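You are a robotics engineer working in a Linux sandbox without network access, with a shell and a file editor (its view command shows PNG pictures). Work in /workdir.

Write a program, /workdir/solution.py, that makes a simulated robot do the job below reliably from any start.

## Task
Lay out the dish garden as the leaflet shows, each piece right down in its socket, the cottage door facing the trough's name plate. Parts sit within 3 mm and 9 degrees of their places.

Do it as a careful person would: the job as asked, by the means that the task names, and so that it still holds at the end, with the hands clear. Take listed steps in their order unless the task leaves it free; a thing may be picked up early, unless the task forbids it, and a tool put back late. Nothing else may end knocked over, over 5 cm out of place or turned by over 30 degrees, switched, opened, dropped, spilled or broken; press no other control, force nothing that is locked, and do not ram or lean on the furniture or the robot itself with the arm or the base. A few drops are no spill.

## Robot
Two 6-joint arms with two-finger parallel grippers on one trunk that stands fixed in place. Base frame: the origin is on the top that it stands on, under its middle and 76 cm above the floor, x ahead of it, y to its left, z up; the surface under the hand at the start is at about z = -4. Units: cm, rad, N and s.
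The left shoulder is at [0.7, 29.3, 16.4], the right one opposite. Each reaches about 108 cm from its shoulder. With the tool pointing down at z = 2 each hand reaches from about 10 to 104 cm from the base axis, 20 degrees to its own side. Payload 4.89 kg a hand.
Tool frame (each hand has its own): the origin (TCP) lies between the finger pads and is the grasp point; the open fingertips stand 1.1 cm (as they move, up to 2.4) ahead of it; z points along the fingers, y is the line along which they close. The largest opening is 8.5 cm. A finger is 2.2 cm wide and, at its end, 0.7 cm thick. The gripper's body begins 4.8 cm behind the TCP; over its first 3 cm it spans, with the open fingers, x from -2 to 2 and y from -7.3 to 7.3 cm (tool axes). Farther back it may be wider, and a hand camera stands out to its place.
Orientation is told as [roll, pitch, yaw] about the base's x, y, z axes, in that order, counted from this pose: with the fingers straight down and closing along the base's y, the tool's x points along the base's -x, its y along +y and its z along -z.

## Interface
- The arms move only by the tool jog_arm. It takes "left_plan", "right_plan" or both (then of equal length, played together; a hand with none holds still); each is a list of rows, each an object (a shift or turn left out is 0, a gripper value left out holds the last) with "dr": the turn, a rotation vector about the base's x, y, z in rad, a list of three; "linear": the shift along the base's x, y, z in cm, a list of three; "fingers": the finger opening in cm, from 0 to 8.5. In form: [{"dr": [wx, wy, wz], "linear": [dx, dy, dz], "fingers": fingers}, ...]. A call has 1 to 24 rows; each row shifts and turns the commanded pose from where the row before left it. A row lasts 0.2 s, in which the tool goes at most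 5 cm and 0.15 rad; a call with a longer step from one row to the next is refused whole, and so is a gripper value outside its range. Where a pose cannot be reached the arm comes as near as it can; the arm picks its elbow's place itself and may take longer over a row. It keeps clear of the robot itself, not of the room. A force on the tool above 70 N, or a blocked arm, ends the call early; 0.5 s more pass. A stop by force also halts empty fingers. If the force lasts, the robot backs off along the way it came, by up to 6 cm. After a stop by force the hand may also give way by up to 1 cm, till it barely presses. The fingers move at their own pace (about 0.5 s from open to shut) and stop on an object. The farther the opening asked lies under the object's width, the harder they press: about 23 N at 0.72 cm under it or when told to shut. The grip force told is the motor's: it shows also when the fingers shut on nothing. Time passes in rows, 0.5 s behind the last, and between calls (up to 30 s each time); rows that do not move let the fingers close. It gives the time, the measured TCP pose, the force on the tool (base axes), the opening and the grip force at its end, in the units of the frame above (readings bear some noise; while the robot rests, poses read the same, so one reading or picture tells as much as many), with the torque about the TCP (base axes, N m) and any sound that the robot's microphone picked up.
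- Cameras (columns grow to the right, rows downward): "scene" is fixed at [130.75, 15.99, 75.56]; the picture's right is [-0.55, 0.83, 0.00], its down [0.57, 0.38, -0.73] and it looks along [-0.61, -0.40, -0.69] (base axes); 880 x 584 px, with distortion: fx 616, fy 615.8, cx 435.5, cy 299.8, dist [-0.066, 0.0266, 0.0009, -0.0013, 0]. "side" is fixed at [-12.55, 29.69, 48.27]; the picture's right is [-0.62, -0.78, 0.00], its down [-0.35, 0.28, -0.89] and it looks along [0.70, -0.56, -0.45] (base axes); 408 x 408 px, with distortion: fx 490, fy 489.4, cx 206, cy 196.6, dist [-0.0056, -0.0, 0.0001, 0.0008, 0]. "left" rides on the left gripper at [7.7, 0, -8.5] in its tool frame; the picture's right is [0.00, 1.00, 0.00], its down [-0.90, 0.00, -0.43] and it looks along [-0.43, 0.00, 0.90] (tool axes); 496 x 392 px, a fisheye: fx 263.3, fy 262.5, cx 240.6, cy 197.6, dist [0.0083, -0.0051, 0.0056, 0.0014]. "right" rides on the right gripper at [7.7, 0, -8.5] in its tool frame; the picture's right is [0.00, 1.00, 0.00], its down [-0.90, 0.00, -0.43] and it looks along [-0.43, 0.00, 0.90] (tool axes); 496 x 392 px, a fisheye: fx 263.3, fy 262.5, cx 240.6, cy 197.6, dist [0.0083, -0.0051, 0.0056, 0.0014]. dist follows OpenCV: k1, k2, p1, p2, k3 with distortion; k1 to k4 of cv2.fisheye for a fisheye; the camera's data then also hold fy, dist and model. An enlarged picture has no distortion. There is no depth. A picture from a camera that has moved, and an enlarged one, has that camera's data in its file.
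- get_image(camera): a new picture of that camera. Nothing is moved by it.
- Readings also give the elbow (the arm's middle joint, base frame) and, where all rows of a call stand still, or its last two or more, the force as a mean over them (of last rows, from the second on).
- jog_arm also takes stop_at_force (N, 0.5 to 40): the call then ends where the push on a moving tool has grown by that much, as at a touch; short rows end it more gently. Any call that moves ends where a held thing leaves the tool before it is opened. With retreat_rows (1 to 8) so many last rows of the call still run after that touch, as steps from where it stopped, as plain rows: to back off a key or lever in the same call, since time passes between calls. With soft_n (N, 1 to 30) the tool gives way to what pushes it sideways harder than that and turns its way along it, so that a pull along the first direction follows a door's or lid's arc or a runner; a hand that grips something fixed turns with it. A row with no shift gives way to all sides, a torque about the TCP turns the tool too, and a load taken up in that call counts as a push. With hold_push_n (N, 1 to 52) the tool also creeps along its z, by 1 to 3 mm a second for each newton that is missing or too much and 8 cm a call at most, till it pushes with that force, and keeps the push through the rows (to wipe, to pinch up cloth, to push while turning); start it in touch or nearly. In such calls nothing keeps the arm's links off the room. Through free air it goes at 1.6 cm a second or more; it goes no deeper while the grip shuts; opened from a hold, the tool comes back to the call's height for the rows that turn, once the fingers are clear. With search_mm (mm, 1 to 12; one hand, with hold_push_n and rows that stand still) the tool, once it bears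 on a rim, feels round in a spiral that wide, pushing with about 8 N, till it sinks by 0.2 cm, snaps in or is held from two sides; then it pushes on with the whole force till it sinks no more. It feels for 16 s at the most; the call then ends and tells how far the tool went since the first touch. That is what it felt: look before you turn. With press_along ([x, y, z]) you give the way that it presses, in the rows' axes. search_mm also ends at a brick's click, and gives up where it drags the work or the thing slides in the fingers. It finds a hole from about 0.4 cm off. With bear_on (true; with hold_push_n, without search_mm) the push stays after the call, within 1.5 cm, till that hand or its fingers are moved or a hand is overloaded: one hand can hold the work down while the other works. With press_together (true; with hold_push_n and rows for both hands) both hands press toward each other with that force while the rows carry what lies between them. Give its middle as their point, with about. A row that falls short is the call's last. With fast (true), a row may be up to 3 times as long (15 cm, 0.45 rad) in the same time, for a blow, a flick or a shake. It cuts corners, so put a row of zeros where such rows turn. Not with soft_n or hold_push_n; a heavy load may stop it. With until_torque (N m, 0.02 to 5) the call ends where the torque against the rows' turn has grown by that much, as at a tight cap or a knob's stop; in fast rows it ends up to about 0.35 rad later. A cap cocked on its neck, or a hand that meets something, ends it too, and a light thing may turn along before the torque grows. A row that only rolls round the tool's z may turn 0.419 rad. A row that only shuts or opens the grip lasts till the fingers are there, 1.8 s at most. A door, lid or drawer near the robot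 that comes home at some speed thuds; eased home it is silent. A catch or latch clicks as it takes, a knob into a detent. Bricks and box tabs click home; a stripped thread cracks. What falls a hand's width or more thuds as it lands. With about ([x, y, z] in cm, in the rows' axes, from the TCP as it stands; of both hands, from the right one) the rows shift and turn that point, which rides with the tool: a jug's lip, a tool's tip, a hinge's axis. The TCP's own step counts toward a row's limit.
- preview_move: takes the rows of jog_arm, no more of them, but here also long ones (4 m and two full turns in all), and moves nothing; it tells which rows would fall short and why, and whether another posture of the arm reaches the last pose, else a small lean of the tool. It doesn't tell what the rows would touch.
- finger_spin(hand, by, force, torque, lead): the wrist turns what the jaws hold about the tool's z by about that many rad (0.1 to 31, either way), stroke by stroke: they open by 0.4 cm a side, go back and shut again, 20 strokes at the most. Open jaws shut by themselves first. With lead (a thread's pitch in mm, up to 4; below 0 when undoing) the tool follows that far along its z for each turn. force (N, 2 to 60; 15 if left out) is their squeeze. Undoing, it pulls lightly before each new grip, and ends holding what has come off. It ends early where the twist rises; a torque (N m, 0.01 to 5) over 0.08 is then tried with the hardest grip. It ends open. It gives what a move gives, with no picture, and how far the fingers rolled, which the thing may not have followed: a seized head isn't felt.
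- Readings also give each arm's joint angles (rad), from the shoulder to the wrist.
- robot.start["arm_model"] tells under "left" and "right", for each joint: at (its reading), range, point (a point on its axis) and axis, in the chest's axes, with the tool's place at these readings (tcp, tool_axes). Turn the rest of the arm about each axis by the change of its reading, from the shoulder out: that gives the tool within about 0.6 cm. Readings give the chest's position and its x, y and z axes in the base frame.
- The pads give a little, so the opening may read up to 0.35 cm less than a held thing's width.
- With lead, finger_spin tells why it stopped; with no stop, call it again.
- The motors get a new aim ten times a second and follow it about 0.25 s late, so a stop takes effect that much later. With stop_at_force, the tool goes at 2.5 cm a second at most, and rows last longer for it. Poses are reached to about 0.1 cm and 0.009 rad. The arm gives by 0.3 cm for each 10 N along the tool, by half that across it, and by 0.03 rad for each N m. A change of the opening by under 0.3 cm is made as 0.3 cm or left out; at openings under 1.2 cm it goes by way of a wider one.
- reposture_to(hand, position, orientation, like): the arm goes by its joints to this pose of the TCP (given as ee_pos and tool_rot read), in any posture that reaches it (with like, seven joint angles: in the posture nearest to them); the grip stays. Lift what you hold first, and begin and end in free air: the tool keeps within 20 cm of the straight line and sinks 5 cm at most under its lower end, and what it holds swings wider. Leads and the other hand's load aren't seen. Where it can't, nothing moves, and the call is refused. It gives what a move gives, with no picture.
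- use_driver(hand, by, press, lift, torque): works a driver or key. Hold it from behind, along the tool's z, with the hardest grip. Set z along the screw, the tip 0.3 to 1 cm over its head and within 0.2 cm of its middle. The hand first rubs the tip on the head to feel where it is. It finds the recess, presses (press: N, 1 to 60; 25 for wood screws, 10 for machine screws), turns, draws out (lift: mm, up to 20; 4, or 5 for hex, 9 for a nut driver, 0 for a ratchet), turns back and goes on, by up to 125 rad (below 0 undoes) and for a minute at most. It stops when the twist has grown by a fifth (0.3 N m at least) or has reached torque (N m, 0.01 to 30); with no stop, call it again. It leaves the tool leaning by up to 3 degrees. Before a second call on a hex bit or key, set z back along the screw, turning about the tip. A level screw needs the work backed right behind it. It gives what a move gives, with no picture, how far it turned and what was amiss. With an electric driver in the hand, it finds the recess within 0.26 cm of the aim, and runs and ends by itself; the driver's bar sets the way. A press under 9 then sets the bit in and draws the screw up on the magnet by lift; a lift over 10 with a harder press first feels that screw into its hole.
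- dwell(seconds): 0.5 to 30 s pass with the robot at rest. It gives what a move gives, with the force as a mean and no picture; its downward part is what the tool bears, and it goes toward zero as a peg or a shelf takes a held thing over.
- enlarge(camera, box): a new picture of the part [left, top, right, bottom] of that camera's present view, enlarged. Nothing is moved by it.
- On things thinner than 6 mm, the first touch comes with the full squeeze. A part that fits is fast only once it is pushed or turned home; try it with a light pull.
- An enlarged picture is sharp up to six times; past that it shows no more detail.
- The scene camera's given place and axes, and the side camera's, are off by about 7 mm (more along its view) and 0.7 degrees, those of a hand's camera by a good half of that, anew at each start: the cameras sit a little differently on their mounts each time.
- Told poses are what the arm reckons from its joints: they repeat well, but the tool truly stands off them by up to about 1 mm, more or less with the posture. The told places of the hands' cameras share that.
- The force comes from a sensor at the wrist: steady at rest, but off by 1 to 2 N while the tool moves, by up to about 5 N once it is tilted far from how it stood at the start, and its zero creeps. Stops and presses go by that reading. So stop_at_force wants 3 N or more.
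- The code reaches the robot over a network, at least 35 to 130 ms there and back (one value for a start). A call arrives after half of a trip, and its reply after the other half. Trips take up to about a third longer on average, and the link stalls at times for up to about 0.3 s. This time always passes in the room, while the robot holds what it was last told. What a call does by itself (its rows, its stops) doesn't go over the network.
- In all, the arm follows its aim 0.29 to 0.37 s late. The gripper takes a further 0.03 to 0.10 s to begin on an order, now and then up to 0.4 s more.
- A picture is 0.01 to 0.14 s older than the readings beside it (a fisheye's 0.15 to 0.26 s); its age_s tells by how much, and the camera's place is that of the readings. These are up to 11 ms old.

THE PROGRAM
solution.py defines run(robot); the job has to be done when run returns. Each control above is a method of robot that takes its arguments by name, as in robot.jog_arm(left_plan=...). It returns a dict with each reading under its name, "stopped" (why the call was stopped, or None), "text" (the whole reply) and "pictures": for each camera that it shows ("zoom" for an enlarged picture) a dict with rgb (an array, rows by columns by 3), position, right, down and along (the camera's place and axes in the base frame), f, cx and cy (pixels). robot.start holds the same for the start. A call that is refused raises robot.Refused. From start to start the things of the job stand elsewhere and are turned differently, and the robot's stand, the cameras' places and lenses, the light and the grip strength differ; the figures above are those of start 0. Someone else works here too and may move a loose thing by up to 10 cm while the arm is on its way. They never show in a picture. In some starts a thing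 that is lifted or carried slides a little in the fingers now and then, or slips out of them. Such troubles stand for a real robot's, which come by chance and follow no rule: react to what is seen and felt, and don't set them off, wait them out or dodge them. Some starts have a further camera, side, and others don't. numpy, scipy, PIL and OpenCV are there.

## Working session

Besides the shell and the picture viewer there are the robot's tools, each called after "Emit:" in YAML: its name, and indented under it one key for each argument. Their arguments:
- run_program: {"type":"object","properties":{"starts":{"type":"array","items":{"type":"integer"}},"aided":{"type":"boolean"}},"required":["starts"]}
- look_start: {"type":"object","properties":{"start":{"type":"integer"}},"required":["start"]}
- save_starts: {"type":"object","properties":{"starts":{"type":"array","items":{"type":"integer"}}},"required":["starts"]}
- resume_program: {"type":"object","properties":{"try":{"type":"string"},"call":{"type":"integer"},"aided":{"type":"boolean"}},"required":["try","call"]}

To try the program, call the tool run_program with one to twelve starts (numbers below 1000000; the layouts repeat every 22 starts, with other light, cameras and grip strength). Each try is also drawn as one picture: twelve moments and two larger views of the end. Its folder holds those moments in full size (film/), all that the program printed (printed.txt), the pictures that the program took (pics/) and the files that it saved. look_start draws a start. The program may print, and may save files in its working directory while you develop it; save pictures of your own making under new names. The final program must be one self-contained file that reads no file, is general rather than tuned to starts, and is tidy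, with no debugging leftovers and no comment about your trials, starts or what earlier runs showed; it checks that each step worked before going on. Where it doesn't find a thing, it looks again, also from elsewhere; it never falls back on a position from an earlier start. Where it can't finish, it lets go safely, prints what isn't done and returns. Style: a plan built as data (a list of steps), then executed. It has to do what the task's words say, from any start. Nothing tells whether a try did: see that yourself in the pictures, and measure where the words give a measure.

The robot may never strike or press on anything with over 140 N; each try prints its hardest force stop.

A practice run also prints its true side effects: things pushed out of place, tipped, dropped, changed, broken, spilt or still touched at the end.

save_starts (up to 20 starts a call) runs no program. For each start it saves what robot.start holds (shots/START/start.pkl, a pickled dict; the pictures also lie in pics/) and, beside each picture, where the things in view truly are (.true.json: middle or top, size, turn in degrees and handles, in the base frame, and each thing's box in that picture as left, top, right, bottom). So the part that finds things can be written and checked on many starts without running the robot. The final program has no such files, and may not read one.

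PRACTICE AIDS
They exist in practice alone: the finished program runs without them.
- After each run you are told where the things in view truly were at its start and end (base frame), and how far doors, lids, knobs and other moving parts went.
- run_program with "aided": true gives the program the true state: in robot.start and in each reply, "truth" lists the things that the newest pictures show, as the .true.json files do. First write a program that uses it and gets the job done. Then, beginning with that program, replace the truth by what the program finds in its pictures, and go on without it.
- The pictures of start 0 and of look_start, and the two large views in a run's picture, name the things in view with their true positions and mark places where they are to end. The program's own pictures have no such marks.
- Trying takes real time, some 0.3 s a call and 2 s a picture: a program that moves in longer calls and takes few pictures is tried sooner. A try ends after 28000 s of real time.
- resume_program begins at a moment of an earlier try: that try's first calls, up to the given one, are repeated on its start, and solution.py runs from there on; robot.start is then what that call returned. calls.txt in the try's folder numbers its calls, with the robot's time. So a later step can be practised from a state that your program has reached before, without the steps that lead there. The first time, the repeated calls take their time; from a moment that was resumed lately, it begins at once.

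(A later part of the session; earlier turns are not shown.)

View /workdir/v/m0.png

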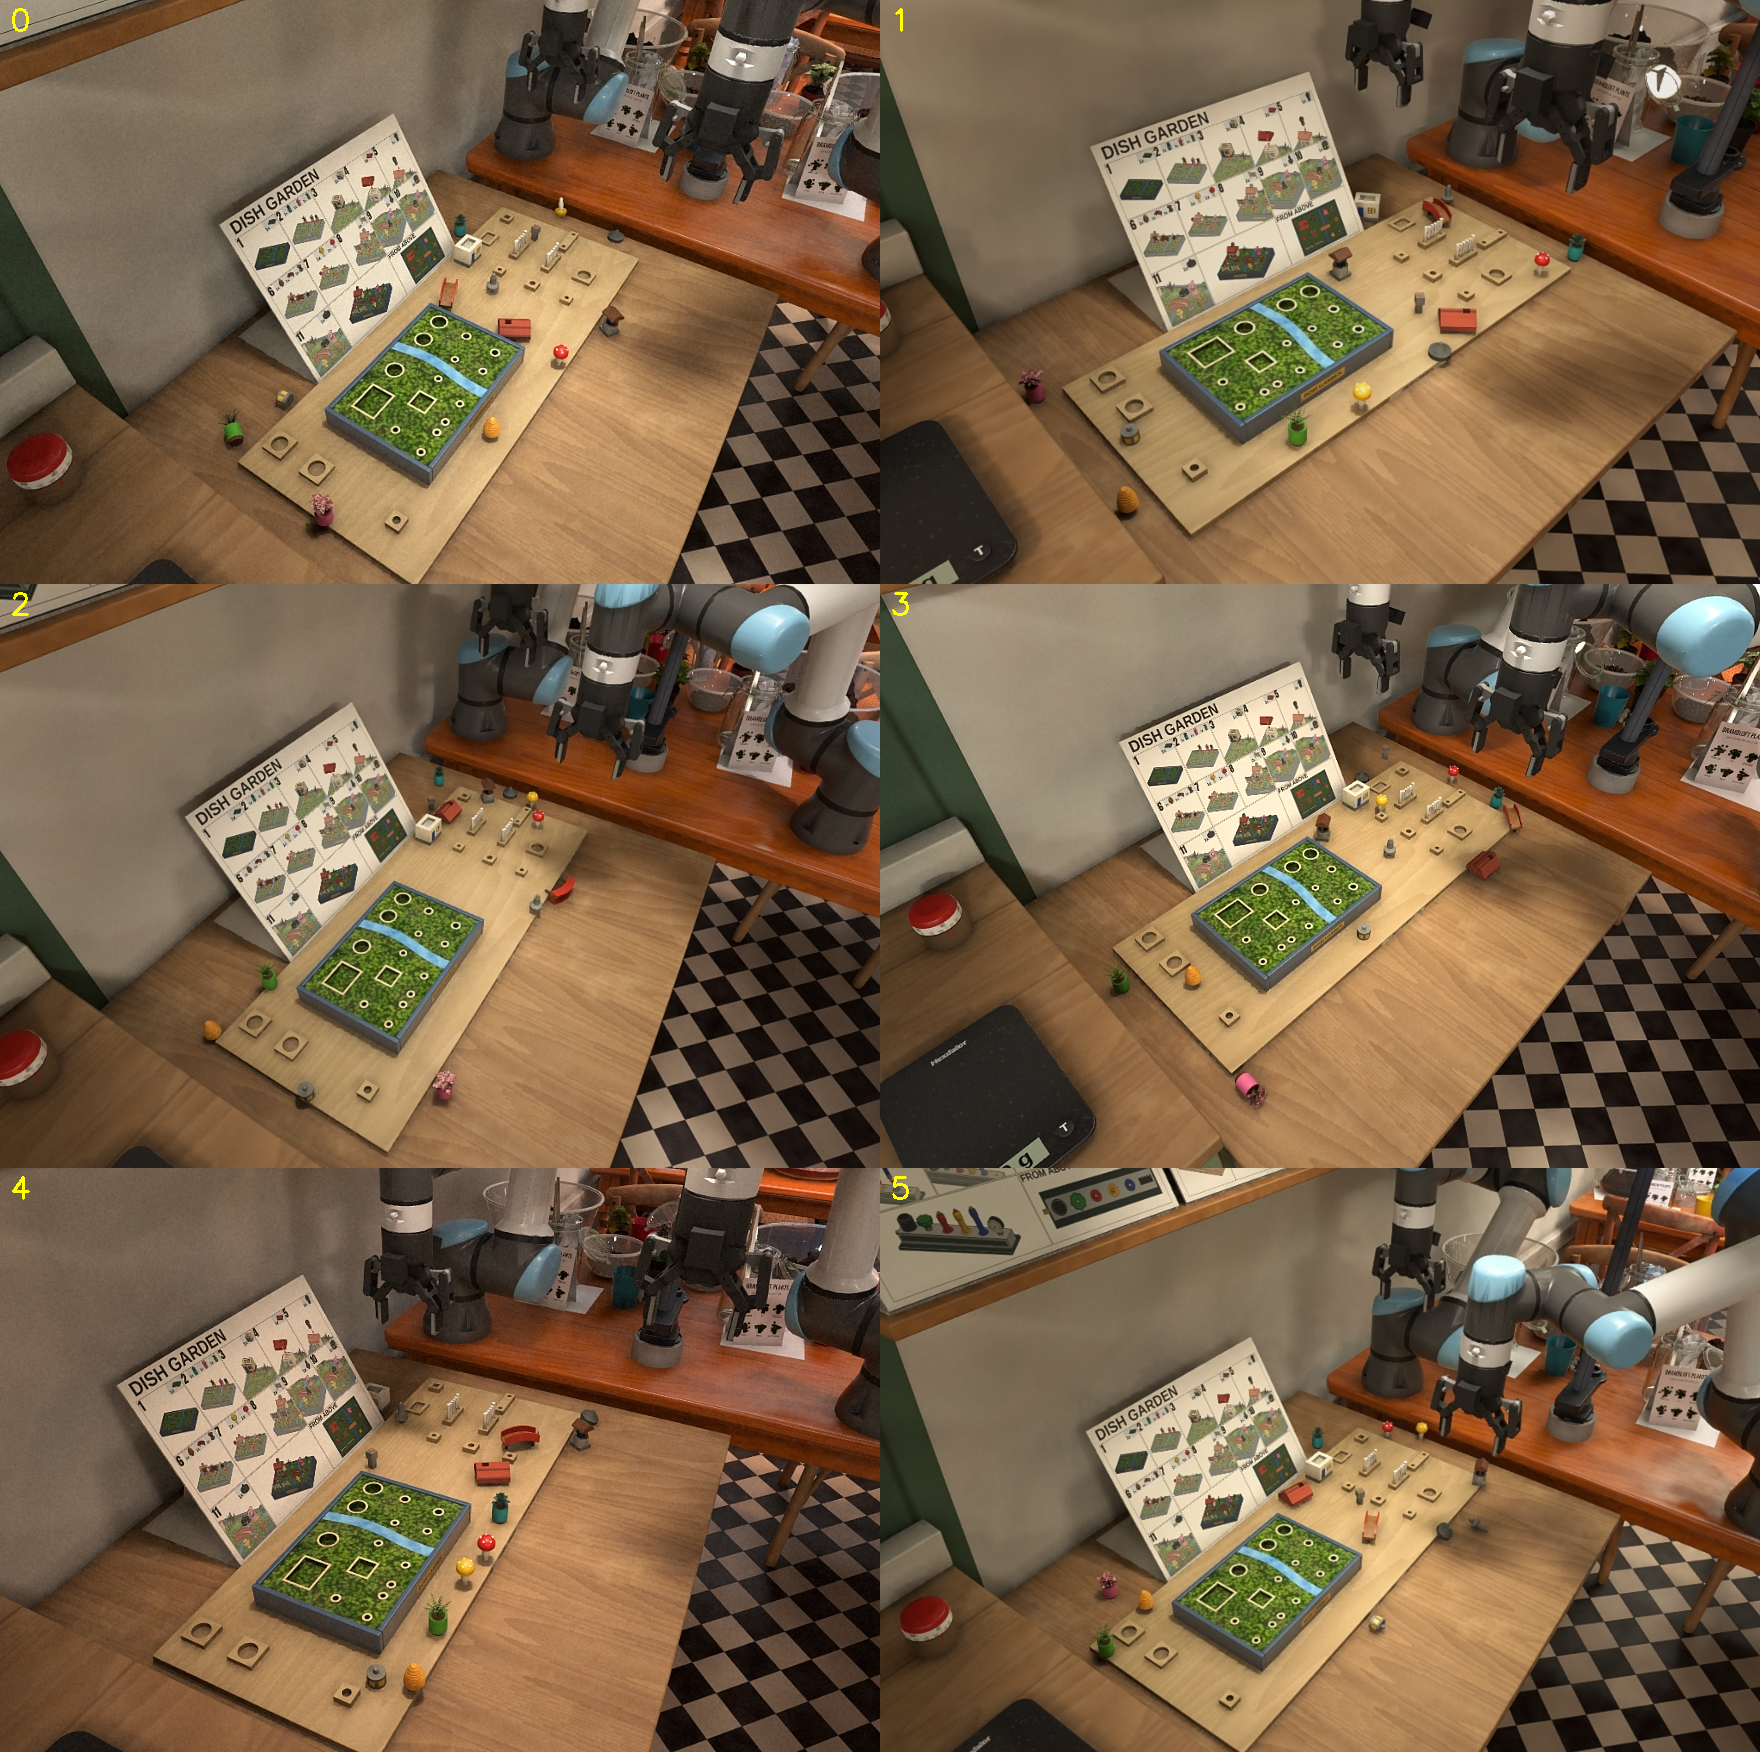

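View /workdir/v/m6.png

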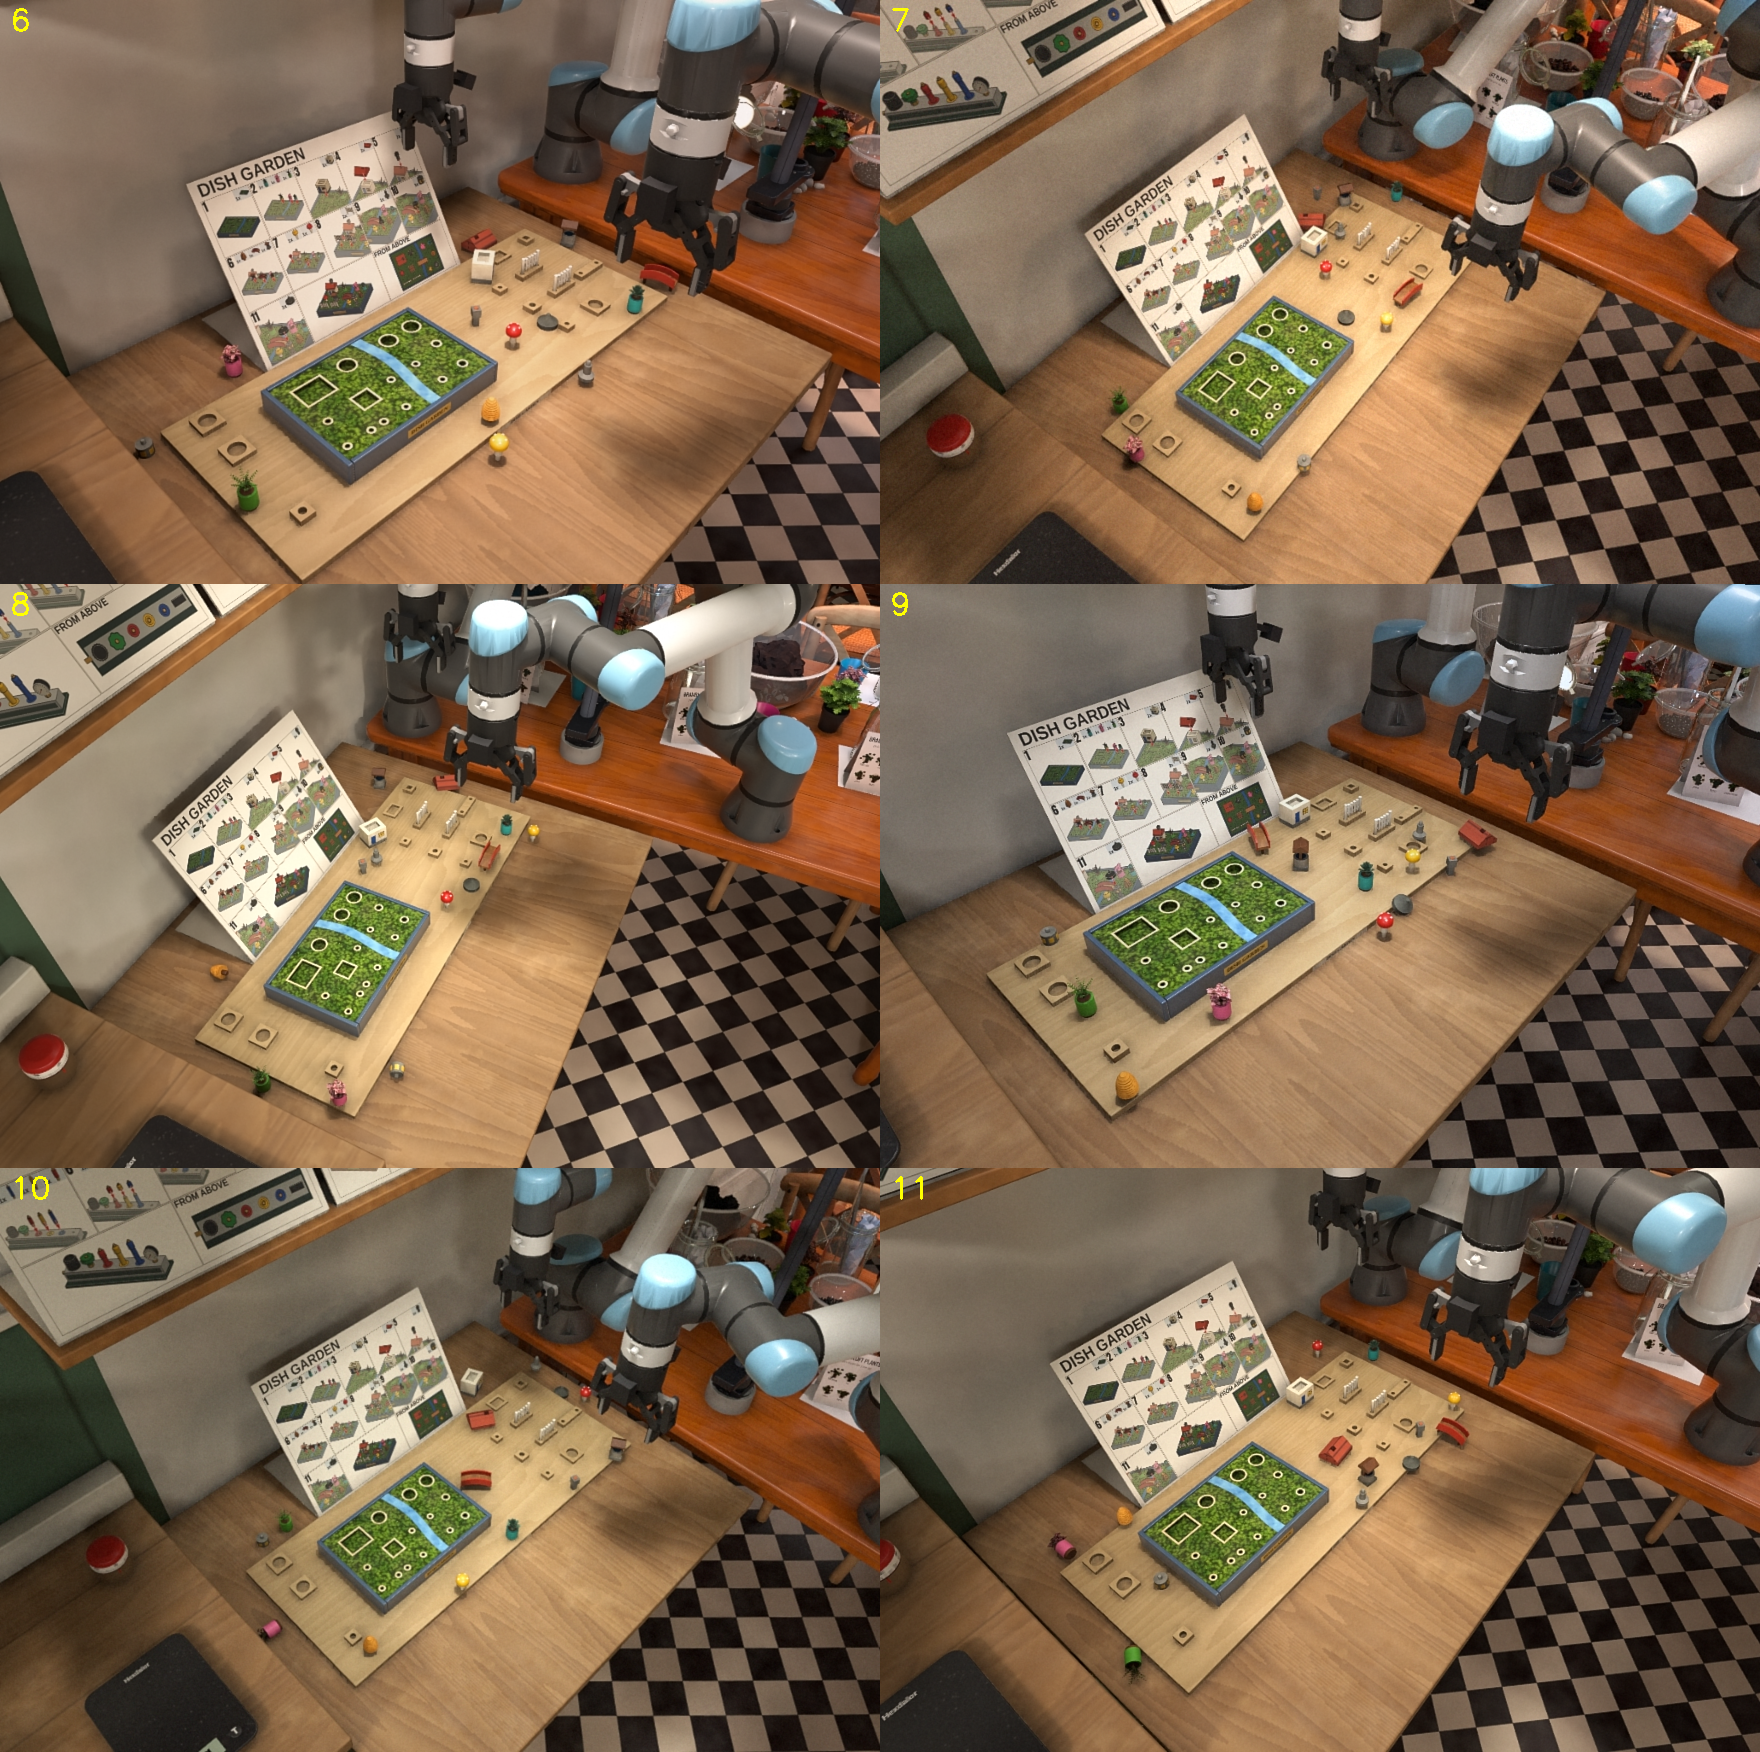

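```bash
cd /workdir; python3 -c "
import json,collections,pickle
D=collections.defaultdict(list)
for i in range(22):
    T={}
    for c in ['scene','left','right','side']:
        try: t=json.load(open(f'shots/{i}/pics/000_{c}.true.json'))
        except: continue
        for th in t['things']:
            T[(th['name'],tuple(th['centre']))]=th
    for (n,c),th in T.items(): D[n].append((i,th))
for n in D:
    print(n, set(tuple(t['size']) for i,t in D[n]))
    print('   ',' | '.join('%d: %.0f,%.0f,%.1f y%d t%d'%(i,*t['centre'],t['yaw'],t['tilt']) for i,t in D[n]))
"
```

```text
cottage {(4.6, 3.6, 4.2)}
    0: 48,-32,-0.7 y-180 t0 | 1: 37,-44,-1.9 y130 t0 | 2: 48,-32,-0.7 y-180 t0 | 3: 44,-37,-0.7 y-180 t0 | 4: 37,-45,-1.9 y90 t0 | 5: 44,-37,-0.7 y-180 t0 | 6: 47,-30,-0.7 y-144 t0 | 7: 44,-37,-0.7 y-180 t0 | 8: 46,-31,-0.7 y153 t0 | 9: 48,-32,-0.7 y-180 t0 | 10: 35,-45,-1.9 y-159 t0 | 11: 48,-32,-0.7 y-180 t0 | 12: 34,-45,-1.9 y-166 t0 | 13: 44,-37,-0.7 y180 t0 | 14: 40,-39,-2.2 y12 t90 | 15: 44,-37,-0.7 y-180 t0 | 16: 36,-45,-1.9 y-176 t0 | 17: 44,-32,-0.7 y-180 t0 | 18: 35,-45,-1.9 y111 t0 | 19: 40,-40,-1.9 y113 t0 | 20: 36,-42,-1.9 y4 t0 | 21: 35,-45,-1.9 y83 t0
cottage roof {(5.4, 4.4, 3.3)}
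    0: 61,-14,-1.1 y-57 t0 | 1: 50,-12,-1.1 y136 t0 | 2: 40,-32,-1.1 y-180 t0 | 3: 40,-6,-2.2 y180 t11 | 4: 50,-16,-1.1 y-61 t0 | 5: 52,-36,-1.1 y169 t0 | 6: 39,-38,-2.3 y2 t0 | 7: 37,-42,-2.1 y-63 t9 | 8: 22,-25,-2.1 y-50 t9 | 9: 30,-4,-1.1 y74 t0 | 10: 42,-35,-1.1 y150 t0 | 11: 56,-16,-1.1 y7 t0 | 12: 56,-21,-1.1 y135 t0 | 13: 35,-9,-1.1 y10 t0 | 14: 59,-26,-1.1 y43 t0 | 15: 36,-45,-2.3 y-72 t0 | 16: 53,-30,-1.1 y98 t0 | 17: 33,-37,-2.1 y-116 t9 | 18: 33,-9,-1.1 y152 t0 | 19: 32,-40,-2.3 y-174 t0 | 20: 25,-6,-2.2 y-160 t14 | 21: 44,-36,-1.1 y172 t0
cottage chimney {(1.4, 1.4, 3.4)}
    0: 35,-24,-1.1 y-9 t0 | 1: 52,-18,-1.1 y-129 t0 | 2: 38,-37,-2.3 y-140 t0 | 3: 24,-44,-2.3 y-58 t0 | 4: 55,-35,-1.1 y75 t0 | 5: 46,-25,-1.1 y-31 t0 | 6: 58,-21,-1.1 y57 t0 | 7: 29,-46,-2.3 y-98 t0 | 8: 55,-28,-1.1 y-44 t0 | 9: 41,-2,-2.3 y53 t0 | 10: 42,-9,-1.1 y161 t0 | 11: 42,-6,-1.1 y143 t0 | 12: 56,-31,-1.1 y-120 t0 | 13: 27,-15,-1.1 y-83 t0 | 14: 44,-6,-1.1 y93 t0 | 15: 26,-43,-2.3 y-94 t0 | 16: 48,-29,-1.1 y-71 t0 | 17: 19,-16,-2.3 y-123 t0 | 18: 40,-17,-1.1 y37 t0 | 19: 53,-30,-1.1 y163 t0 | 20: 38,-26,-1.1 y-35 t0 | 21: 40,-21,-1.1 y-105 t0
plug fern {(3.7, 3.3, 5.9)}
    0: 103,-40,-2.5 y-37 t85 | 1: 83,-11,0.1 y139 t0 | 2: 94,-35,0.1 y26 t0 | 3: 104,-33,-1.1 y112 t0 | 4: 82,-10,0.1 y134 t0 | 5: 101,-37,0.1 y-85 t0 | 6: 105,-16,0.1 y62 t0 | 7: 95,-42,-1.1 y-88 t0 | 8: 103,-20,-1.1 y177 t0 | 9: 100,-19,0.1 y63 t0 | 10: 90,-43,-1.1 y156 t0 | 11: 109,-13,-2.8 y-40 t86 | 12: 102,-42,-1.1 y89 t0 | 13: 78,-10,0.1 y-175 t0 | 14: 96,-41,-1.1 y-152 t0 | 15: 100,-11,0.1 y-113 t0 | 16: 99,-23,0.1 y-115 t0 | 17: 92,-5,0.1 y169 t0 | 18: 87,-39,0.1 y124 t0 | 19: 105,-39,-1.1 y-50 t0 | 20: 87,-39,0.1 y21 t0 | 21: 89,-4,-2.6 y169 t85
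garden toadstool {(2.5, 2.5, 4.2)}
    0: 63,-5,-0.7 y103 t0 | 0: 22,-24,-1.9 y147 t163 | 1: 30,-11,-0.7 y146 t0 | 1: 73,-9,-0.7 y-10 t0 | 2: 34,-13,-0.7 y-172 t0 | 2: 26,-18,-1.9 y109 t0 | 3: 21,-27,-1.9 y-160 t0 | 3: 42,-31,-0.7 y23 t0 | 4: 68,-10,-0.7 y-81 t0 | 4: 73,-10,-0.7 y-144 t0 | 5: 22,-33,-1.9 y79 t0 | 5: 18,-27,-1.9 y-149 t0 | 6: 58,-13,-0.7 y-104 t0 | 6: 77,-0,-1.9 y46 t0 | 7: 48,-30,-0.7 y81 t0 | 7: 53,-13,-0.7 y164 t0 | 8: 56,-9,-0.7 y16 t0 | 8: 30,-1,-1.9 y21 t0 | 9: 61,-1,-1.9 y-170 t0 | 9: 46,-7,-0.7 y-59 t0 | 10: 20,-24,-1.9 y-37 t0 | 10: 75,-9,-0.7 y51 t0 | 11: 33,-40,-1.9 y-122 t0 | 11: 30,-5,-0.7 y-159 t0 | 12: 25,-46,-1.9 y2 t0 | 12: 26,-9,-0.7 y11 t0 | 13: 41,-21,-0.7 y-109 t0 | 13: 29,-8,-0.7 y31 t0 | 14: 68,-5,-0.7 y139 t0 | 14: 27,-26,-1.9 y-147 t0 | 15: 58,-12,-0.7 y-173 t0 | 15: 51,-18,-0.7 y26 t0 | 16: 55,-36,-0.7 y89 t0 | 16: 42,-6,-1.9 y11 t0 | 17: 37,-14,-0.7 y128 t0 | 17: 43,-5,-0.7 y120 t0 | 18: 20,-28,-1.9 y-168 t0 | 18: 55,-21,-0.7 y109 t0 | 19: 28,-25,-1.9 y-134 t0 | 19: 44,-4,-0.7 y126 t0 | 20: 62,-9,-0.7 y120 t0 | 20: 50,-33,-0.7 y21 t0 | 21: 19,-13,-1.9 y-157 t0 | 21: 55,-22,-0.7 y-145 t0
picket fence {(4.6, 0.6, 4.0)}
    0: 40,-24,-0.8 y-180 t0 | 0: 40,-17,-0.8 y180 t0 | 1: 36,-30,-0.8 y-180 t0 | 1: 36,-22,-0.8 y-180 t0 | 2: 40,-24,-0.8 y-180 t0 | 2: 40,-17,-0.8 y-180 t0 | 3: 36,-30,-0.8 y-180 t0 | 3: 36,-22,-0.8 y-180 t0 | 4: 36,-30,-0.8 y-180 t0 | 4: 36,-22,-0.8 y-180 t0 | 5: 36,-30,-0.8 y-180 t0 | 5: 36,-22,-0.8 y180 t0 | 6: 40,-24,-0.8 y180 t0 | 6: 40,-17,-0.8 y180 t0 | 7: 36,-30,-0.8 y-180 t0 | 7: 36,-22,-0.8 y-180 t0 | 8: 36,-24,-0.8 y-180 t0 | 8: 36,-17,-0.8 y-180 t0 | 9: 40,-24,-0.8 y-180 t0 | 9: 40,-17,-0.8 y-180 t0 | 10: 36,-30,-0.8 y-180 t0 | 10: 36,-22,-0.8 y-180 t0 | 11: 40,-24,-0.8 y-180 t0 | 11: 40,-17,-0.8 y-180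 t0 | 12: 36,-30,-0.8 y-180 t0 | 12: 36,-22,-0.8 y-180 t0 | 13: 36,-30,-0.8 y180 t0 | 13: 36,-22,-0.8 y180 t0 | 14: 40,-24,-0.8 y-180 t0 | 14: 40,-17,-0.8 y-180 t0 | 15: 36,-30,-0.8 y-180 t0 | 15: 36,-22,-0.8 y-180 t0 | 16: 36,-30,-0.8 y-180 t0 | 16: 36,-22,-0.8 y-180 t0 | 17: 36,-24,-0.8 y-180 t0 | 17: 36,-17,-0.8 y-180 t0 | 18: 36,-30,-0.8 y-180 t0 | 18: 36,-22,-0.8 y-180 t0 | 19: 40,-24,-0.8 y-180 t0 | 19: 40,-17,-0.8 y-180 t0 | 20: 36,-30,-0.8 y-180 t0 | 20: 36,-22,-0.8 y-180 t0 | 21: 36,-30,-0.8 y-180 t0 | 21: 36,-22,-0.8 y-180 t0
wishing well {(3.0, 2.6, 5.3)}
    0: 50,-1,-1.3 y-122 t0 | 1: 55,-33,-0.1 y-2 t0 | 2: 30,-27,-0.1 y-138 t0 | 3: 56,-34,-0.1 y-146 t0 | 4: 33,-6,-1.3 y58 t0 | 5: 26,-9,-0.1 y-161 t0 | 6: 26,-27,-1.3 y117 t0 | 7: 28,-40,-0.1 y-35 t0 | 8: 28,-40,-1.3 y-71 t0 | 9: 58,-21,-0.1 y-137 t0 | 10: 29,-9,-0.1 y120 t0 | 11: 58,-8,-0.1 y-6 t0 | 12: 41,-26,-0.1 y168 t0 | 13: 53,-36,-0.1 y57 t0 | 14: 48,-5,-0.1 y43 t0 | 15: 50,-25,-0.1 y-134 t0 | 16: 33,-10,-0.1 y-18 t0 | 17: 28,-42,-2.7 y7 t90 | 18: 40,-12,-0.1 y113 t0 | 19: 58,-23,-0.1 y-77 t0 | 20: 49,-25,-0.1 y-37 t0 | 21: 48,-14,-0.1 y64 t0
plug nerve plant {(3.3, 3.3, 4.9)}
    0: 106,-19,-0.3 y171 t0 | 1: 105,-42,-1.5 y-125 t0 | 2: 95,-1,-1.5 y28 t0 | 3: 101,-4,-2.6 y-9 t87 | 5: 91,-47,-1.5 y0 t0 | 6: 92,-40,-1.5 y-48 t0 | 7: 101,-32,-0.3 y-65 t0 | 8: 100,-7,-0.3 y-27 t0 | 9: 88,-6,-0.3 y-9 t0 | 10: 106,-27,-2.5 y97 t87 | 11: 103,-39,-2.5 y12 t87 | 12: 93,-27,-0.3 y-87 t0 | 13: 100,-46,-1.5 y-28 t0 | 14: 106,-20,-0.3 y82 t0 | 15: 97,-44,-2.6 y175 t87 | 16: 91,-43,-1.5 y126 t0 | 17: 93,-27,-0.3 y-91 t0 | 18: 106,-14,-1.5 y-53 t0 | 19: 91,-5,-0.3 y-48 t0 | 20: 83,-3,-2.6 y-168 t86 | 21: 103,-32,-1.5 y-101 t0
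lantern post {(2.4, 2.4, 4.3)}
    0: 54,-23,-0.6 y-140 t0 | 1: 22,-37,-1.8 y-67 t0 | 2: 56,-4,-0.6 y-154 t0 | 3: 51,-21,-0.6 y-66 t0 | 4: 41,-37,-0.6 y-91 t0 | 5: 38,-3,-3.0 y-12 t107 | 6: 56,-1,-1.8 y-114 t0 | 7: 37,-34,-0.6 y41 t0 | 8: 51,-27,-0.6 y177 t0 | 9: 38,-11,-0.6 y-26 t0 | 10: 20,-39,-1.8 y16 t0 | 11: 63,-5,-0.6 y46 t0 | 12: 28,-16,-0.6 y92 t0 | 13: 37,-46,-1.8 y50 t0 | 14: 32,-19,-0.6 y178 t0 | 15: 72,-37,-0.6 y95 t0 | 16: 21,-24,-1.8 y59 t0 | 17: 36,-6,-0.6 y125 t0 | 18: 18,-10,-3.0 y-86 t107 | 19: 37,1,-3.0 y-6 t107 | 20: 25,-39,-0.6 y133 t0 | 21: 18,-29,-3.0 y149 t107
garden bridge {(6.2, 2.4, 3.8)}
    0: 61,-28,-0.9 y23 t0 | 1: 30,-34,-0.9 y72 t0 | 2: 49,-2,-2.6 y-13 t94 | 3: 24,-10,-2.1 y45 t10 | 4: 39,-15,-0.9 y127 t0 | 5: 52,-19,-0.9 y-154 t0 | 6: 26,-7,-2.1 y104 t0 | 7: 44,-14,-0.9 y172 t0 | 8: 41,-6,-0.9 y-178 t0 | 9: 59,-30,-0.9 y-117 t0 | 10: 56,-24,-0.9 y-46 t0 | 11: 38,-1,-1.5 y97 t15 | 12: 49,-32,-0.9 y2 t0 | 13: 20,-43,-2.1 y52 t0 | 14: 48,-23,-0.9 y-137 t0 | 15: 30,-33,-0.9 y100 t0 | 16: 23,-34,-2.0 y6 t51 | 17: 31,-20,-0.9 y-1 t0 | 18: 55,-30,-0.9 y93 t0 | 19: 45,-11,-0.9 y169 t0 | 20: 43,-36,-0.9 y-169 t0 | 21: 38,-9,-1.5 y93 t15
lantern firebox {(2.3, 2.3, 2.4)}
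    0: 94,-38,-2.9 y-175 t90 | 1: 99,-25,-1.6 y175 t0 | 2: 106,-18,-1.6 y139 t0 | 3: 70,-12,-1.6 y149 t0 | 4: 92,-13,-1.6 y13 t0 | 5: 70,-6,-2.9 y0 t90 | 6: 109,-34,-2.8 y4 t0 | 7: 85,-8,-1.6 y86 t0 | 8: 92,-1,-2.9 y-67 t90 | 9: 97,-35,-1.6 y-91 t0 | 10: 95,-44,-2.8 y42 t0 | 11: 97,-20,-1.6 y73 t0 | 12: 88,-44,-2.8 y165 t0 | 13: 101,-16,-1.6 y-31 t0 | 14: 105,-27,-1.6 y142 t0 | 15: 90,-42,-2.4 y129 t35 | 16: 72,-5,-2.9 y8 t90 | 17: 72,-6,-1.6 y147 t0 | 18: 100,-28,-1.6 y65 t0 | 19: 109,-28,-2.8 y-19 t0 | 20: 90,-10,-1.6 y155 t0 | 21: 96,-42,-2.8 y38 t0
plug echeveria {(2.9, 2.6, 5.2)}
    0: 41,-38,-1.4 y-36 t0 | 1: 19,-11,-1.4 y-61 t0 | 2: 29,-41,-1.4 y54 t0 | 3: 22,-15,-1.4 y109 t0 | 4: 59,-11,-0.2 y-42 t0 | 5: 34,-44,-1.4 y-34 t0 | 6: 37,-5,-0.2 y23 t0 | 7: 19,-32,-1.4 y11 t0 | 8: 31,-6,-0.2 y33 t0 | 9: 55,-9,-0.2 y55 t0 | 10: 60,-10,-0.2 y123 t0 | 11: 25,-29,-1.4 y-115 t0 | 12: 56,-8,-0.2 y-77 t0 | 13: 44,-9,-0.2 y-27 t0 | 14: 31,-38,-1.4 y-15 t0 | 15: 43,-11,-0.2 y149 t0 | 16: 20,-10,-1.4 y-135 t0 | 17: 54,-22,-0.2 y-121 t0 | 18: 22,-34,-1.4 y173 t0 | 19: 24,-9,-1.4 y-157 t0 | 20: 50,-14,-0.2 y104 t0 | 21: 24,-45,-2.6 y163 t88
lantern roof {(3.4, 3.4, 2.2)}
    0: 24,-10,-2.9 y147 t0 | 1: 57,-9,-1.7 y-162 t0 | 2: 24,-24,-2.9 y72 t0 | 3: 35,-43,-2.9 y8 t0 | 4: 24,-6,-2.3 y-98 t23 | 5: 43,-7,-2.2 y28 t33 | 6: 50,-13,-1.7 y-131 t0 | 7: 55,-21,-1.7 y-166 t0 | 8: 49,-7,-1.7 y60 t0 | 9: 54,-2,-2.2 y32 t31 | 10: 22,-29,-2.9 y-110 t0 | 11: 49,-3,-1.7 y-22 t0 | 12: 20,-14,-2.9 y-113 t0 | 13: 28,-42,-2.9 y-121 t0 | 14: 55,-6,-1.7 y144 t0 | 15: 30,-46,-2.9 y-178 t0 | 16: 24,-43,-2.9 y125 t0 | 17: 23,-23,-2.1 y158 t38 | 18: 27,-46,-2.9 y35 t0 | 19: 58,-8,-1.7 y-100 t0 | 20: 19,-29,-2.9 y37 t0 | 21: 24,-7,-2.2 y-164 t30
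straw beehive {(2.6, 2.6, 4.1)}
    0: 82,-7,-0.8 y-170 t0 | 1: 105,-17,-2.0 y-50 t0 | 2: 106,-37,-2.0 y84 t0 | 3: 96,-24,-0.8 y90 t0 | 4: 91,-9,-0.8 y-107 t0 | 5: 90,-39,-0.8 y-53 t0 | 6: 73,-5,-0.8 y-57 t0 | 7: 96,-10,-0.8 y-164 t0 | 8: 88,-40,-2.8 y179 t106 | 9: 103,-4,-0.8 y91 t0 | 10: 95,-12,-0.8 y-76 t0 | 11: 93,-35,-0.8 y67 t0 | 12: 93,-17,-0.8 y135 t0 | 13: 106,-22,-2.0 y143 t0 | 14: 87,4,-2.8 y-54 t106 | 15: 101,-24,-0.8 y-88 t0 | 16: 102,-10,-2.0 y153 t1 | 17: 101,-17,-0.8 y-63 t0 | 18: 103,-44,-2.0 y170 t0 | 19: 77,-2,-2.0 y152 t1 | 20: 71,-1,-2.8 y-6 t106 | 21: 96,-27,-0.8 y-167 t0
dish garden leaflet {(42.0, 19.3, 26.5)}
    4: 62,-50,9.3 y-180 t0
```

```bash
cd /workdir; cat > solution.py <<'EOF'
import numpy as np, time, pickle
def show(r):
    print({k:v for k,v in r.items() if k not in('pictures','truth','text')})
    print(r['text'])
    for c,p in r.get('pictures',{}).items(): print(c,{a:(b.shape if a=='rgb' else b) for a,b in p.items()})
def run(robot):
    print([m for m in dir(robot) if not m.startswith('_')])
    t=time.time()
    r=robot.enlarge(camera='scene',box=[210,100,470,390]); show(r); print(time.time()-t)
    r=robot.enlarge(camera='scene',box=[320,295,530,490]); show(r); print(time.time()-t)
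    r=robot.jog_arm(right_plan=[{'linear':[3,0,0]}]*5); show(r); print(time.time()-t)
    r=robot.get_image(camera='right'); show(r); print(time.time()-t)
    r=robot.enlarge(camera='right',box=[0,0,496,392]); show(r); print(time.time()-t)
    r=robot.enlarge(camera='right',box=[200,100,283,165]); show(r); print(time.time()-t)
    r=robot.enlarge(camera='right',box=[150,50,350,250]); show(r); print(time.time()-t)
    r=robot.preview_move(right_plan=[{'linear':[60,0,-20]}]); show(r); print(time.time()-t)
    r=robot.preview_move(right_plan=[{'linear':[80,0,-20]}]); show(r); print(time.time()-t)
    r=robot.dwell(seconds=0.5); show(r); print(time.time()-t)
EOF
```

```text
(no output)
```

Emit:
run_program:
  starts: [0]
  aided: true

```text
start 0: the program ran to its end; ended at 4 s after 10 calls; force stops 0; side effects: pressed on shelf with the arm or base; picture: runs/003_start0/film.png
truly, at the start (base frame, cm): cottage middle [48.5, -31.8, -0.7], turned -180.0 degrees; cottage roof middle [61.2, -14.4, -1.1], turned -57.0 degrees; cottage chimney middle [35.3, -23.7, -1.1], turned -9.0 degrees; plug fern middle [102.7, -40.3, -2.5], turned -37.0 degrees; garden toadstool middle [63.3, -4.7, -0.7], turned 103.0 degrees; picket fence middle [40.5, -24.5, -0.8], turned -180.0 degrees; wishing well middle [50.1, -0.9, -1.3], turned -122.0 degrees; plug nerve plant middle [105.8, -18.6, -0.3], turned 171.0 degrees; lantern post middle [53.8, -23.0, -0.6], turned -140.0 degrees; picket fence middle [40.5, -17.4, -0.8], turned 180.0 degrees; garden bridge middle [60.8, -28.3, -0.9], turned 23.0 degrees; lantern firebox middle [94.2, -37.9, -2.9], turned -175.0 degrees; garden toadstool middle [22.4, -23.9, -1.9], turned 147.0 degrees; plug echeveria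 middle [41.1, -38.5, -1.4], turned -36.0 degrees; lantern roof middle [23.5, -10.3, -2.9], turned 147.0 degrees; straw beehive middle [81.7, -7.0, -0.8], turned -170.0 degrees
truly, at the end (base frame, cm): cottage middle [48.5, -31.8, -0.7], turned -180.0 degrees; cottage roof middle [61.2, -14.4, -1.1], turned -57.0 degrees; cottage chimney middle [35.3, -23.7, -1.1], turned -9.0 degrees; plug fern middle [102.7, -40.3, -2.5], turned -37.0 degrees; garden toadstool middle [63.3, -4.7, -0.7], turned 103.0 degrees; picket fence middle [40.5, -24.5, -0.8], turned -180.0 degrees; wishing well middle [50.1, -0.9, -1.3], turned -122.0 degrees; plug nerve plant middle [105.8, -18.6, -0.3], turned 171.0 degrees; lantern post middle [53.8, -23.0, -0.6], turned -140.0 degrees; picket fence middle [40.5, -17.4, -0.8], turned 180.0 degrees; garden bridge middle [60.8, -28.3, -0.9], turned 23.0 degrees; lantern firebox middle [94.2, -37.9, -2.9], turned -175.0 degrees; garden toadstool middle [22.4, -23.9, -1.9], turned 147.0 degrees; plug echeveria middle [41.1, -38.5, -1.4], turned -36.0 degrees; lantern roof middle [23.5, -10.3, -2.9], turned 147.0 degrees; straw beehive middle [81.7, -7.0, -0.8], turned -170.0 degrees
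), 'down': array([ 0.9029, -0.0047,  0.4299]), 'along': array([ 0.43  , -0.    , -0.9029]), 'f': 551.1, 'cx': 221.8, 'cy': 374.1, 'age_s': 0.204, 'rgb': (496, 496, 3)}
14.264824867248535
{'stopped': None, 'every row is in reach': ''}
every row is in reach
14.699724674224854
{'stopped': None, 'right hand would fall short': 'row 1 (row 1: joint 3 at its end (1 is at the shoulder); short by 20.2 cm and 0.0 rad; no clear posture reaches the last pose from here)'}
right hand would fall short: row 1 (row 1: joint 3 at its end (1 is at the shoulder); short by 20.2 cm and 0.0 rad; no clear posture reaches the last pose from here)
15.274411916732788
{'stopped': None, 'clock': 3.7, 'left_ee_pos': [55.66, 6.85, 33.06], 'left_tool_rot': [0.0, -0.004, -0.002], 'left_force': [0.3, 0.2, 0.0], 'left_mean force': [0.15, 0.06, 0.05], 'left_moment': [-0.02, 0.04, 0.0], 'left_opening': 8.53, 'left_grasp_force': 0.1, 'left_joint angles': [0.394, 0.241, 0.0, 1.342, 1.585, 1.573, 0.393], 'left_elbow': [15.1, 37.5, 57.7], 'right_ee_pos': [34.8, -26.68, 26.58], 'right_tool_rot': [0.002, 0.0, -0.005], 'right_force': [0.4, -0.4, -0.6], 'right_mean force': [0.31, -0.46, -0.7], 'right_moment': [0.05, 0.03, -0.03], 'right_opening': 8.53, 'right_grasp_force': 0.1, 'right_joint angles': [0.065, -0.471, 0.0, 2.131, 1.66, 1.569, 0.07], 'right_elbow': [-13.3, -42.61, 54.31], 'the right forearm leant on something, up to 65 N': '', 'chest position': [0.0, -0.01, 16.41], 'chest axes': [[1.0, 0.0, 0.0001], [0.0, 1.0, 0.0002], [-0.0001, -0.0002, 1.0]], 'hardest press of base, trunk or arm so far': '207 N', 'stops so far': 1}
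clock: 3.7
left_ee_pos: [55.66, 6.85, 33.06]
left_tool_rot: [0.0, -0.004, -0.002]
left_force: [0.3, 0.2, 0.0]
left_mean force: [0.15, 0.06, 0.05]
left_moment: [-0.02, 0.04, 0.0]
left_opening: 8.53
left_grasp_force: 0.1
left_joint angles: [0.394, 0.241, 0.0, 1.342, 1.585, 1.573, 0.393]
left_elbow: [15.1, 37.5, 57.7]
right_ee_pos: [34.8, -26.68, 26.58]
right_tool_rot: [0.002, 0.0, -0.005]
right_force: [0.4, -0.4, -0.6]
right_mean force: [0.31, -0.46, -0.7]
right_moment: [0.05, 0.03, -0.03]
right_opening: 8.53
right_grasp_force: 0.1
right_joint angles: [0.065, -0.471, 0.0, 2.131, 1.66, 1.569, 0.07]
right_elbow: [-13.3, -42.61, 54.31]
the right forearm leant on something, up to 65 N
chest position: [0.0, -0.01, 16.41]
chest axes: [[1.0, 0.0, 0.0001], [0.0, 1.0, 0.0002], [-0.0001, -0.0002, 1.0]]
hardest press of base, trunk or arm so far: 207 N
stops so far: 1
17.311435222625732
```

```bash
cd /workdir; ls -R runs; cat runs/003_start0/printed.txt | cut -c1-900; cat runs/003_start0/calls.txt
```

```text
runs:
003_start0

runs/003_start0:
calls.txt
film
film.png
pics
printed.txt
solution.py

runs/003_start0/film:
00_0s.png
01_0s.png
02_0s.png
03_0s.png
04_0s.png
05_0s.png
06_4s.png
07_4s.png
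08_4s.png
09_4s.png
10_4s.png
11_4s.png

runs/003_start0/pics:
000_left.json
000_left.png
000_right.json
000_right.png
000_scene.json
000_scene.png
000_side.json
000_side.png
001_zoom.json
001_zoom.png
002_zoom.json
002_zoom.png
004_right.json
004_right.png
005_zoom.json
005_zoom.png
006_zoom.json
006_zoom.png
007_zoom.json
007_zoom.png
['Refused', 'start']
{'stopped': None, '1.97 times; it has an f, cx and cy of its own': ''}
1.97 times; it has an f, cx and cy of its own
zoom {'position': array([130.75,  15.99,  75.56]), 'right': array([-0.5506,  0.8348,  0.    ]), 'down': array([ 0.5736,  0.3783, -0.7266]), 'along': array([-0.6065, -0.4001, -0.6871]), 'f': 1216.6, 'cx': 631.2, 'cy': 400.6, 'age_s': 0.091, 'rgb': (580, 880, 3)}
2.7691915035247803
{'stopped': None, '2.95 times; it has an f, cx and cy of its own': ''}
2.95 times; it has an f, cx and cy of its own
zoom {'position': array([130.75,  15.99,  75.56]), 'right': array([-0.5506,  0.8348,  0.    ]), 'down': array([ 0.5736,  0.3783, -0.7266]), 'along': array([-0.6065, -0.4001, -0.6871]), 'f': 1819.3, 'cx': 470.9, 'cy': 14.2, 'age_s': 0.11, 'rgb': (580, 880, 3)}
4.718119144439697
{'stopped': 'stopped in row 4 (right hand): the arm was blocked (forearm on something outside); the commanded pose is now the measured one', 'clock': 1.9, 'left_ee_pos': [55.66, 6.83, 33.07], 'left_tool_rot': [0.0, -0.004, -0.002], 'left_force': [0.3, 0.0, 0.0], 'left_moment': [-0.01, 0.04, 0.0], 'left_opening': 8.53, 'left_grasp_force': 0.1, 'left_joint angles': [0.394, 0.241, 0.0, 1.342, 1.585, 1.573, 0.393], 'left_elbow': [15.1, 37.5, 57.7], 'right_ee_pos': [34.81, -26.69, 26.57], 'right_tool_rot': [0.002, 0.0, -0.005], 'right_force': [0.2, -0.3, -0.8], 'right_moment': [0.03, 0.01, -0.03], 'right_opening': 8.53, 'right_grasp_force': 0.0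, 'right_joint angles': [0.065, -0.471, 0.0, 2.131, 1.66, 1.569, 0.07], 'right_elbow': [-13.3, -42.61, 54.31], "right joints allow a turn about the tool's z of": [2.967, -3.142], 'the right forearm leant on something, up to 223 N': '', 'chest position':
clock: 1.9
left_ee_pos: [55.66, 6.83, 33.07]
left_tool_rot: [0.0, -0.004, -0.002]
left_force: [0.3, 0.0, 0.0]
left_moment: [-0.01, 0.04, 0.0]
left_opening: 8.53
left_grasp_force: 0.1
left_joint angles: [0.394, 0.241, 0.0, 1.342, 1.585, 1.573, 0.393]
left_elbow: [15.1, 37.5, 57.7]
right_ee_pos: [34.81, -26.69, 26.57]
right_tool_rot: [0.002, 0.0, -0.005]
right_force: [0.2, -0.3, -0.8]
right_moment: [0.03, 0.01, -0.03]
right_opening: 8.53
right_grasp_force: 0.0
right_joint angles: [0.065, -0.471, 0.0, 2.131, 1.66, 1.569, 0.07]
right_elbow: [-13.3, -42.61, 54.31]
right joints allow a turn about the tool's z of: [2.967, -3.142]
the right forearm leant on something, up to 223 N
chest position: [0.0, -0.02, 16.41]
chest axes: [[1.0, 0.0, 0.0001], [0.0, 1.0, 0.0008], [-0.0001, -0.0008, 1.0]]
hardest press of base, trunk or arm so far: 207 N
stops so far: 1
stopped in row 4 (right hand): the arm was blocked (forearm on something outside); the commanded pose is now the measured one
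8.115784645080566
{'stopped': None, 'taken': ''}
taken
right {'position': array([ 27.11, -26.68,  35.04]), 'right': array([0.0042, 1.    , 0.0023]), 'down': array([ 0.9029, -0.0047,  0.4298]), 'along': array([ 4.299e-01,  2.000e-04, -9.029e-01]), 'f': 263.3, 'cx': 240.6, 'cy': 197.6, 'fy': 262.5, 'dist': array([ 0.0083, -0.0051,  0.0056,  0.0014]), 'model': 'fisheye', 'age_s': 0.212, 'rgb': (392, 496, 3)}
9.876407861709595
{'stopped': None, '0.44 times; it has an f, cx and cy of its own': ''}
0.44 times; it has an f, cx and cy of its own
zoom {'position': array([ 27.11, -26.68,  35.05]), 'right': array([0.0042, 1.    , 0.0021]), 'down': array([ 0.9029, -0.0047,  0.4298]), 'along': array([ 4.299e-01,  1.000e-04, -9.029e-01]), 'f': 115.6, 'cx': 247.8, 'cy': 247.8, 'age_s': 0.198, 'rgb': (496, 496, 3)}
11.44514775276184
{'stopped': None, '5.66 times; it has an f, cx and cy of its own': ''}
5.66 times; it has an f, cx and cy of its own
zoom {'position': array([ 27.11, -26.68,  35.05]), 'right': array([0.0042, 1.    , 0.0021]), 'down': array([ 0.9029, -0.0047,  0.4298]), 'along': array([ 0.4299, -0.    , -0.9029]), 'f': 1489.5, 'cx': 242.3, 'cy': 633.5, 'age_s': 0.218, 'rgb': (496, 496, 3)}
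12.807040452957153
{'stopped': None, '2.09 times; it has an f, cx and cy of its own': ''}
2.09 times; it has an f, cx and cy of its own
zoom {'position': array([ 27.11, -26.67,  35.06]), 'right': array([0.0042, 1.    , 0.0021]), 'down': array([ 0.9029, -0.0047,  0.4299]), 'along': array([ 0.43  , -0.    , -0.9029]), 'f': 551.1, 'cx': 221.8, 'cy': 374.1, 'age_s': 0.204, 'rgb': (496, 496, 3)}
14.264824867248535
{'stopped': None, 'every row is in reach': ''}
every row is in reach
14.699724674224854
{'stopped': None, 'right hand would fall short': 'row 1 (row 1: joint 3 at its end (1 is at the shoulder); short by 20.2 cm and 0.0 rad; no clear posture reaches the last pose from here)'}
right hand would fall short: row 1 (row 1: joint 3 at its end (1 is at the shoulder); short by 20.2 cm and 0.0 rad; no clear posture reaches the last pose from here)
15.274411916732788
{'stopped': None, 'clock': 3.7, 'left_ee_pos': [55.66, 6.85, 33.06], 'left_tool_rot': [0.0, -0.004, -0.002], 'left_force': [0.3, 0.2, 0.0], 'left_mean force': [0.15, 0.06, 0.05], 'left_moment': [-0.02, 0.04, 0.0], 'left_opening': 8.53, 'left_grasp_force': 0.1, 'left_joint angles': [0.394, 0.241, 0.0, 1.342, 1.585, 1.573, 0.393], 'left_elbow': [15.1, 37.5, 57.7], 'right_ee_pos': [34.8, -26.68, 26.58], 'right_tool_rot': [0.002, 0.0, -0.005], 'right_force': [0.4, -0.4, -0.6], 'right_mean force': [0.31, -0.46, -0.7], 'right_moment': [0.05, 0.03, -0.03], 'right_opening': 8.53, 'right_grasp_force': 0.1, 'right_joint angles': [0.065, -0.471, 0.0, 2.131, 1.66, 1.569, 0.07], 'right_elbow': [-13.3, -42.61, 54.31], 'the right forearm leant on something, up to 65 N': '', 'chest position': [0.0, -0.01, 16.41], 'chest axes': [[1.0, 0.0, 0.0001], [0.0, 1.0, 0.0002], [-0.0001, -0.0002, 1.0]], 'hardest p
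clock: 3.7
left_ee_pos: [55.66, 6.85, 33.06]
left_tool_rot: [0.0, -0.004, -0.002]
left_force: [0.3, 0.2, 0.0]
left_mean force: [0.15, 0.06, 0.05]
left_moment: [-0.02, 0.04, 0.0]
left_opening: 8.53
left_grasp_force: 0.1
left_joint angles: [0.394, 0.241, 0.0, 1.342, 1.585, 1.573, 0.393]
left_elbow: [15.1, 37.5, 57.7]
right_ee_pos: [34.8, -26.68, 26.58]
right_tool_rot: [0.002, 0.0, -0.005]
right_force: [0.4, -0.4, -0.6]
right_mean force: [0.31, -0.46, -0.7]
right_moment: [0.05, 0.03, -0.03]
right_opening: 8.53
right_grasp_force: 0.1
right_joint angles: [0.065, -0.471, 0.0, 2.131, 1.66, 1.569, 0.07]
right_elbow: [-13.3, -42.61, 54.31]
the right forearm leant on something, up to 65 N
chest position: [0.0, -0.01, 16.41]
chest axes: [[1.0, 0.0, 0.0001], [0.0, 1.0, 0.0002], [-0.0001, -0.0002, 1.0]]
hardest press of base, trunk or arm so far: 207 N
stops so far: 1
17.311435222625732
1 0.1 s enlarge
2 0.2 s enlarge
3 1.9 s jog_arm
4 2.0 s get_image
5 2.1 s enlarge
6 2.3 s enlarge
7 2.4 s enlarge
8 2.5 s preview_move
9 2.6 s preview_move
10 3.7 s dwell
```

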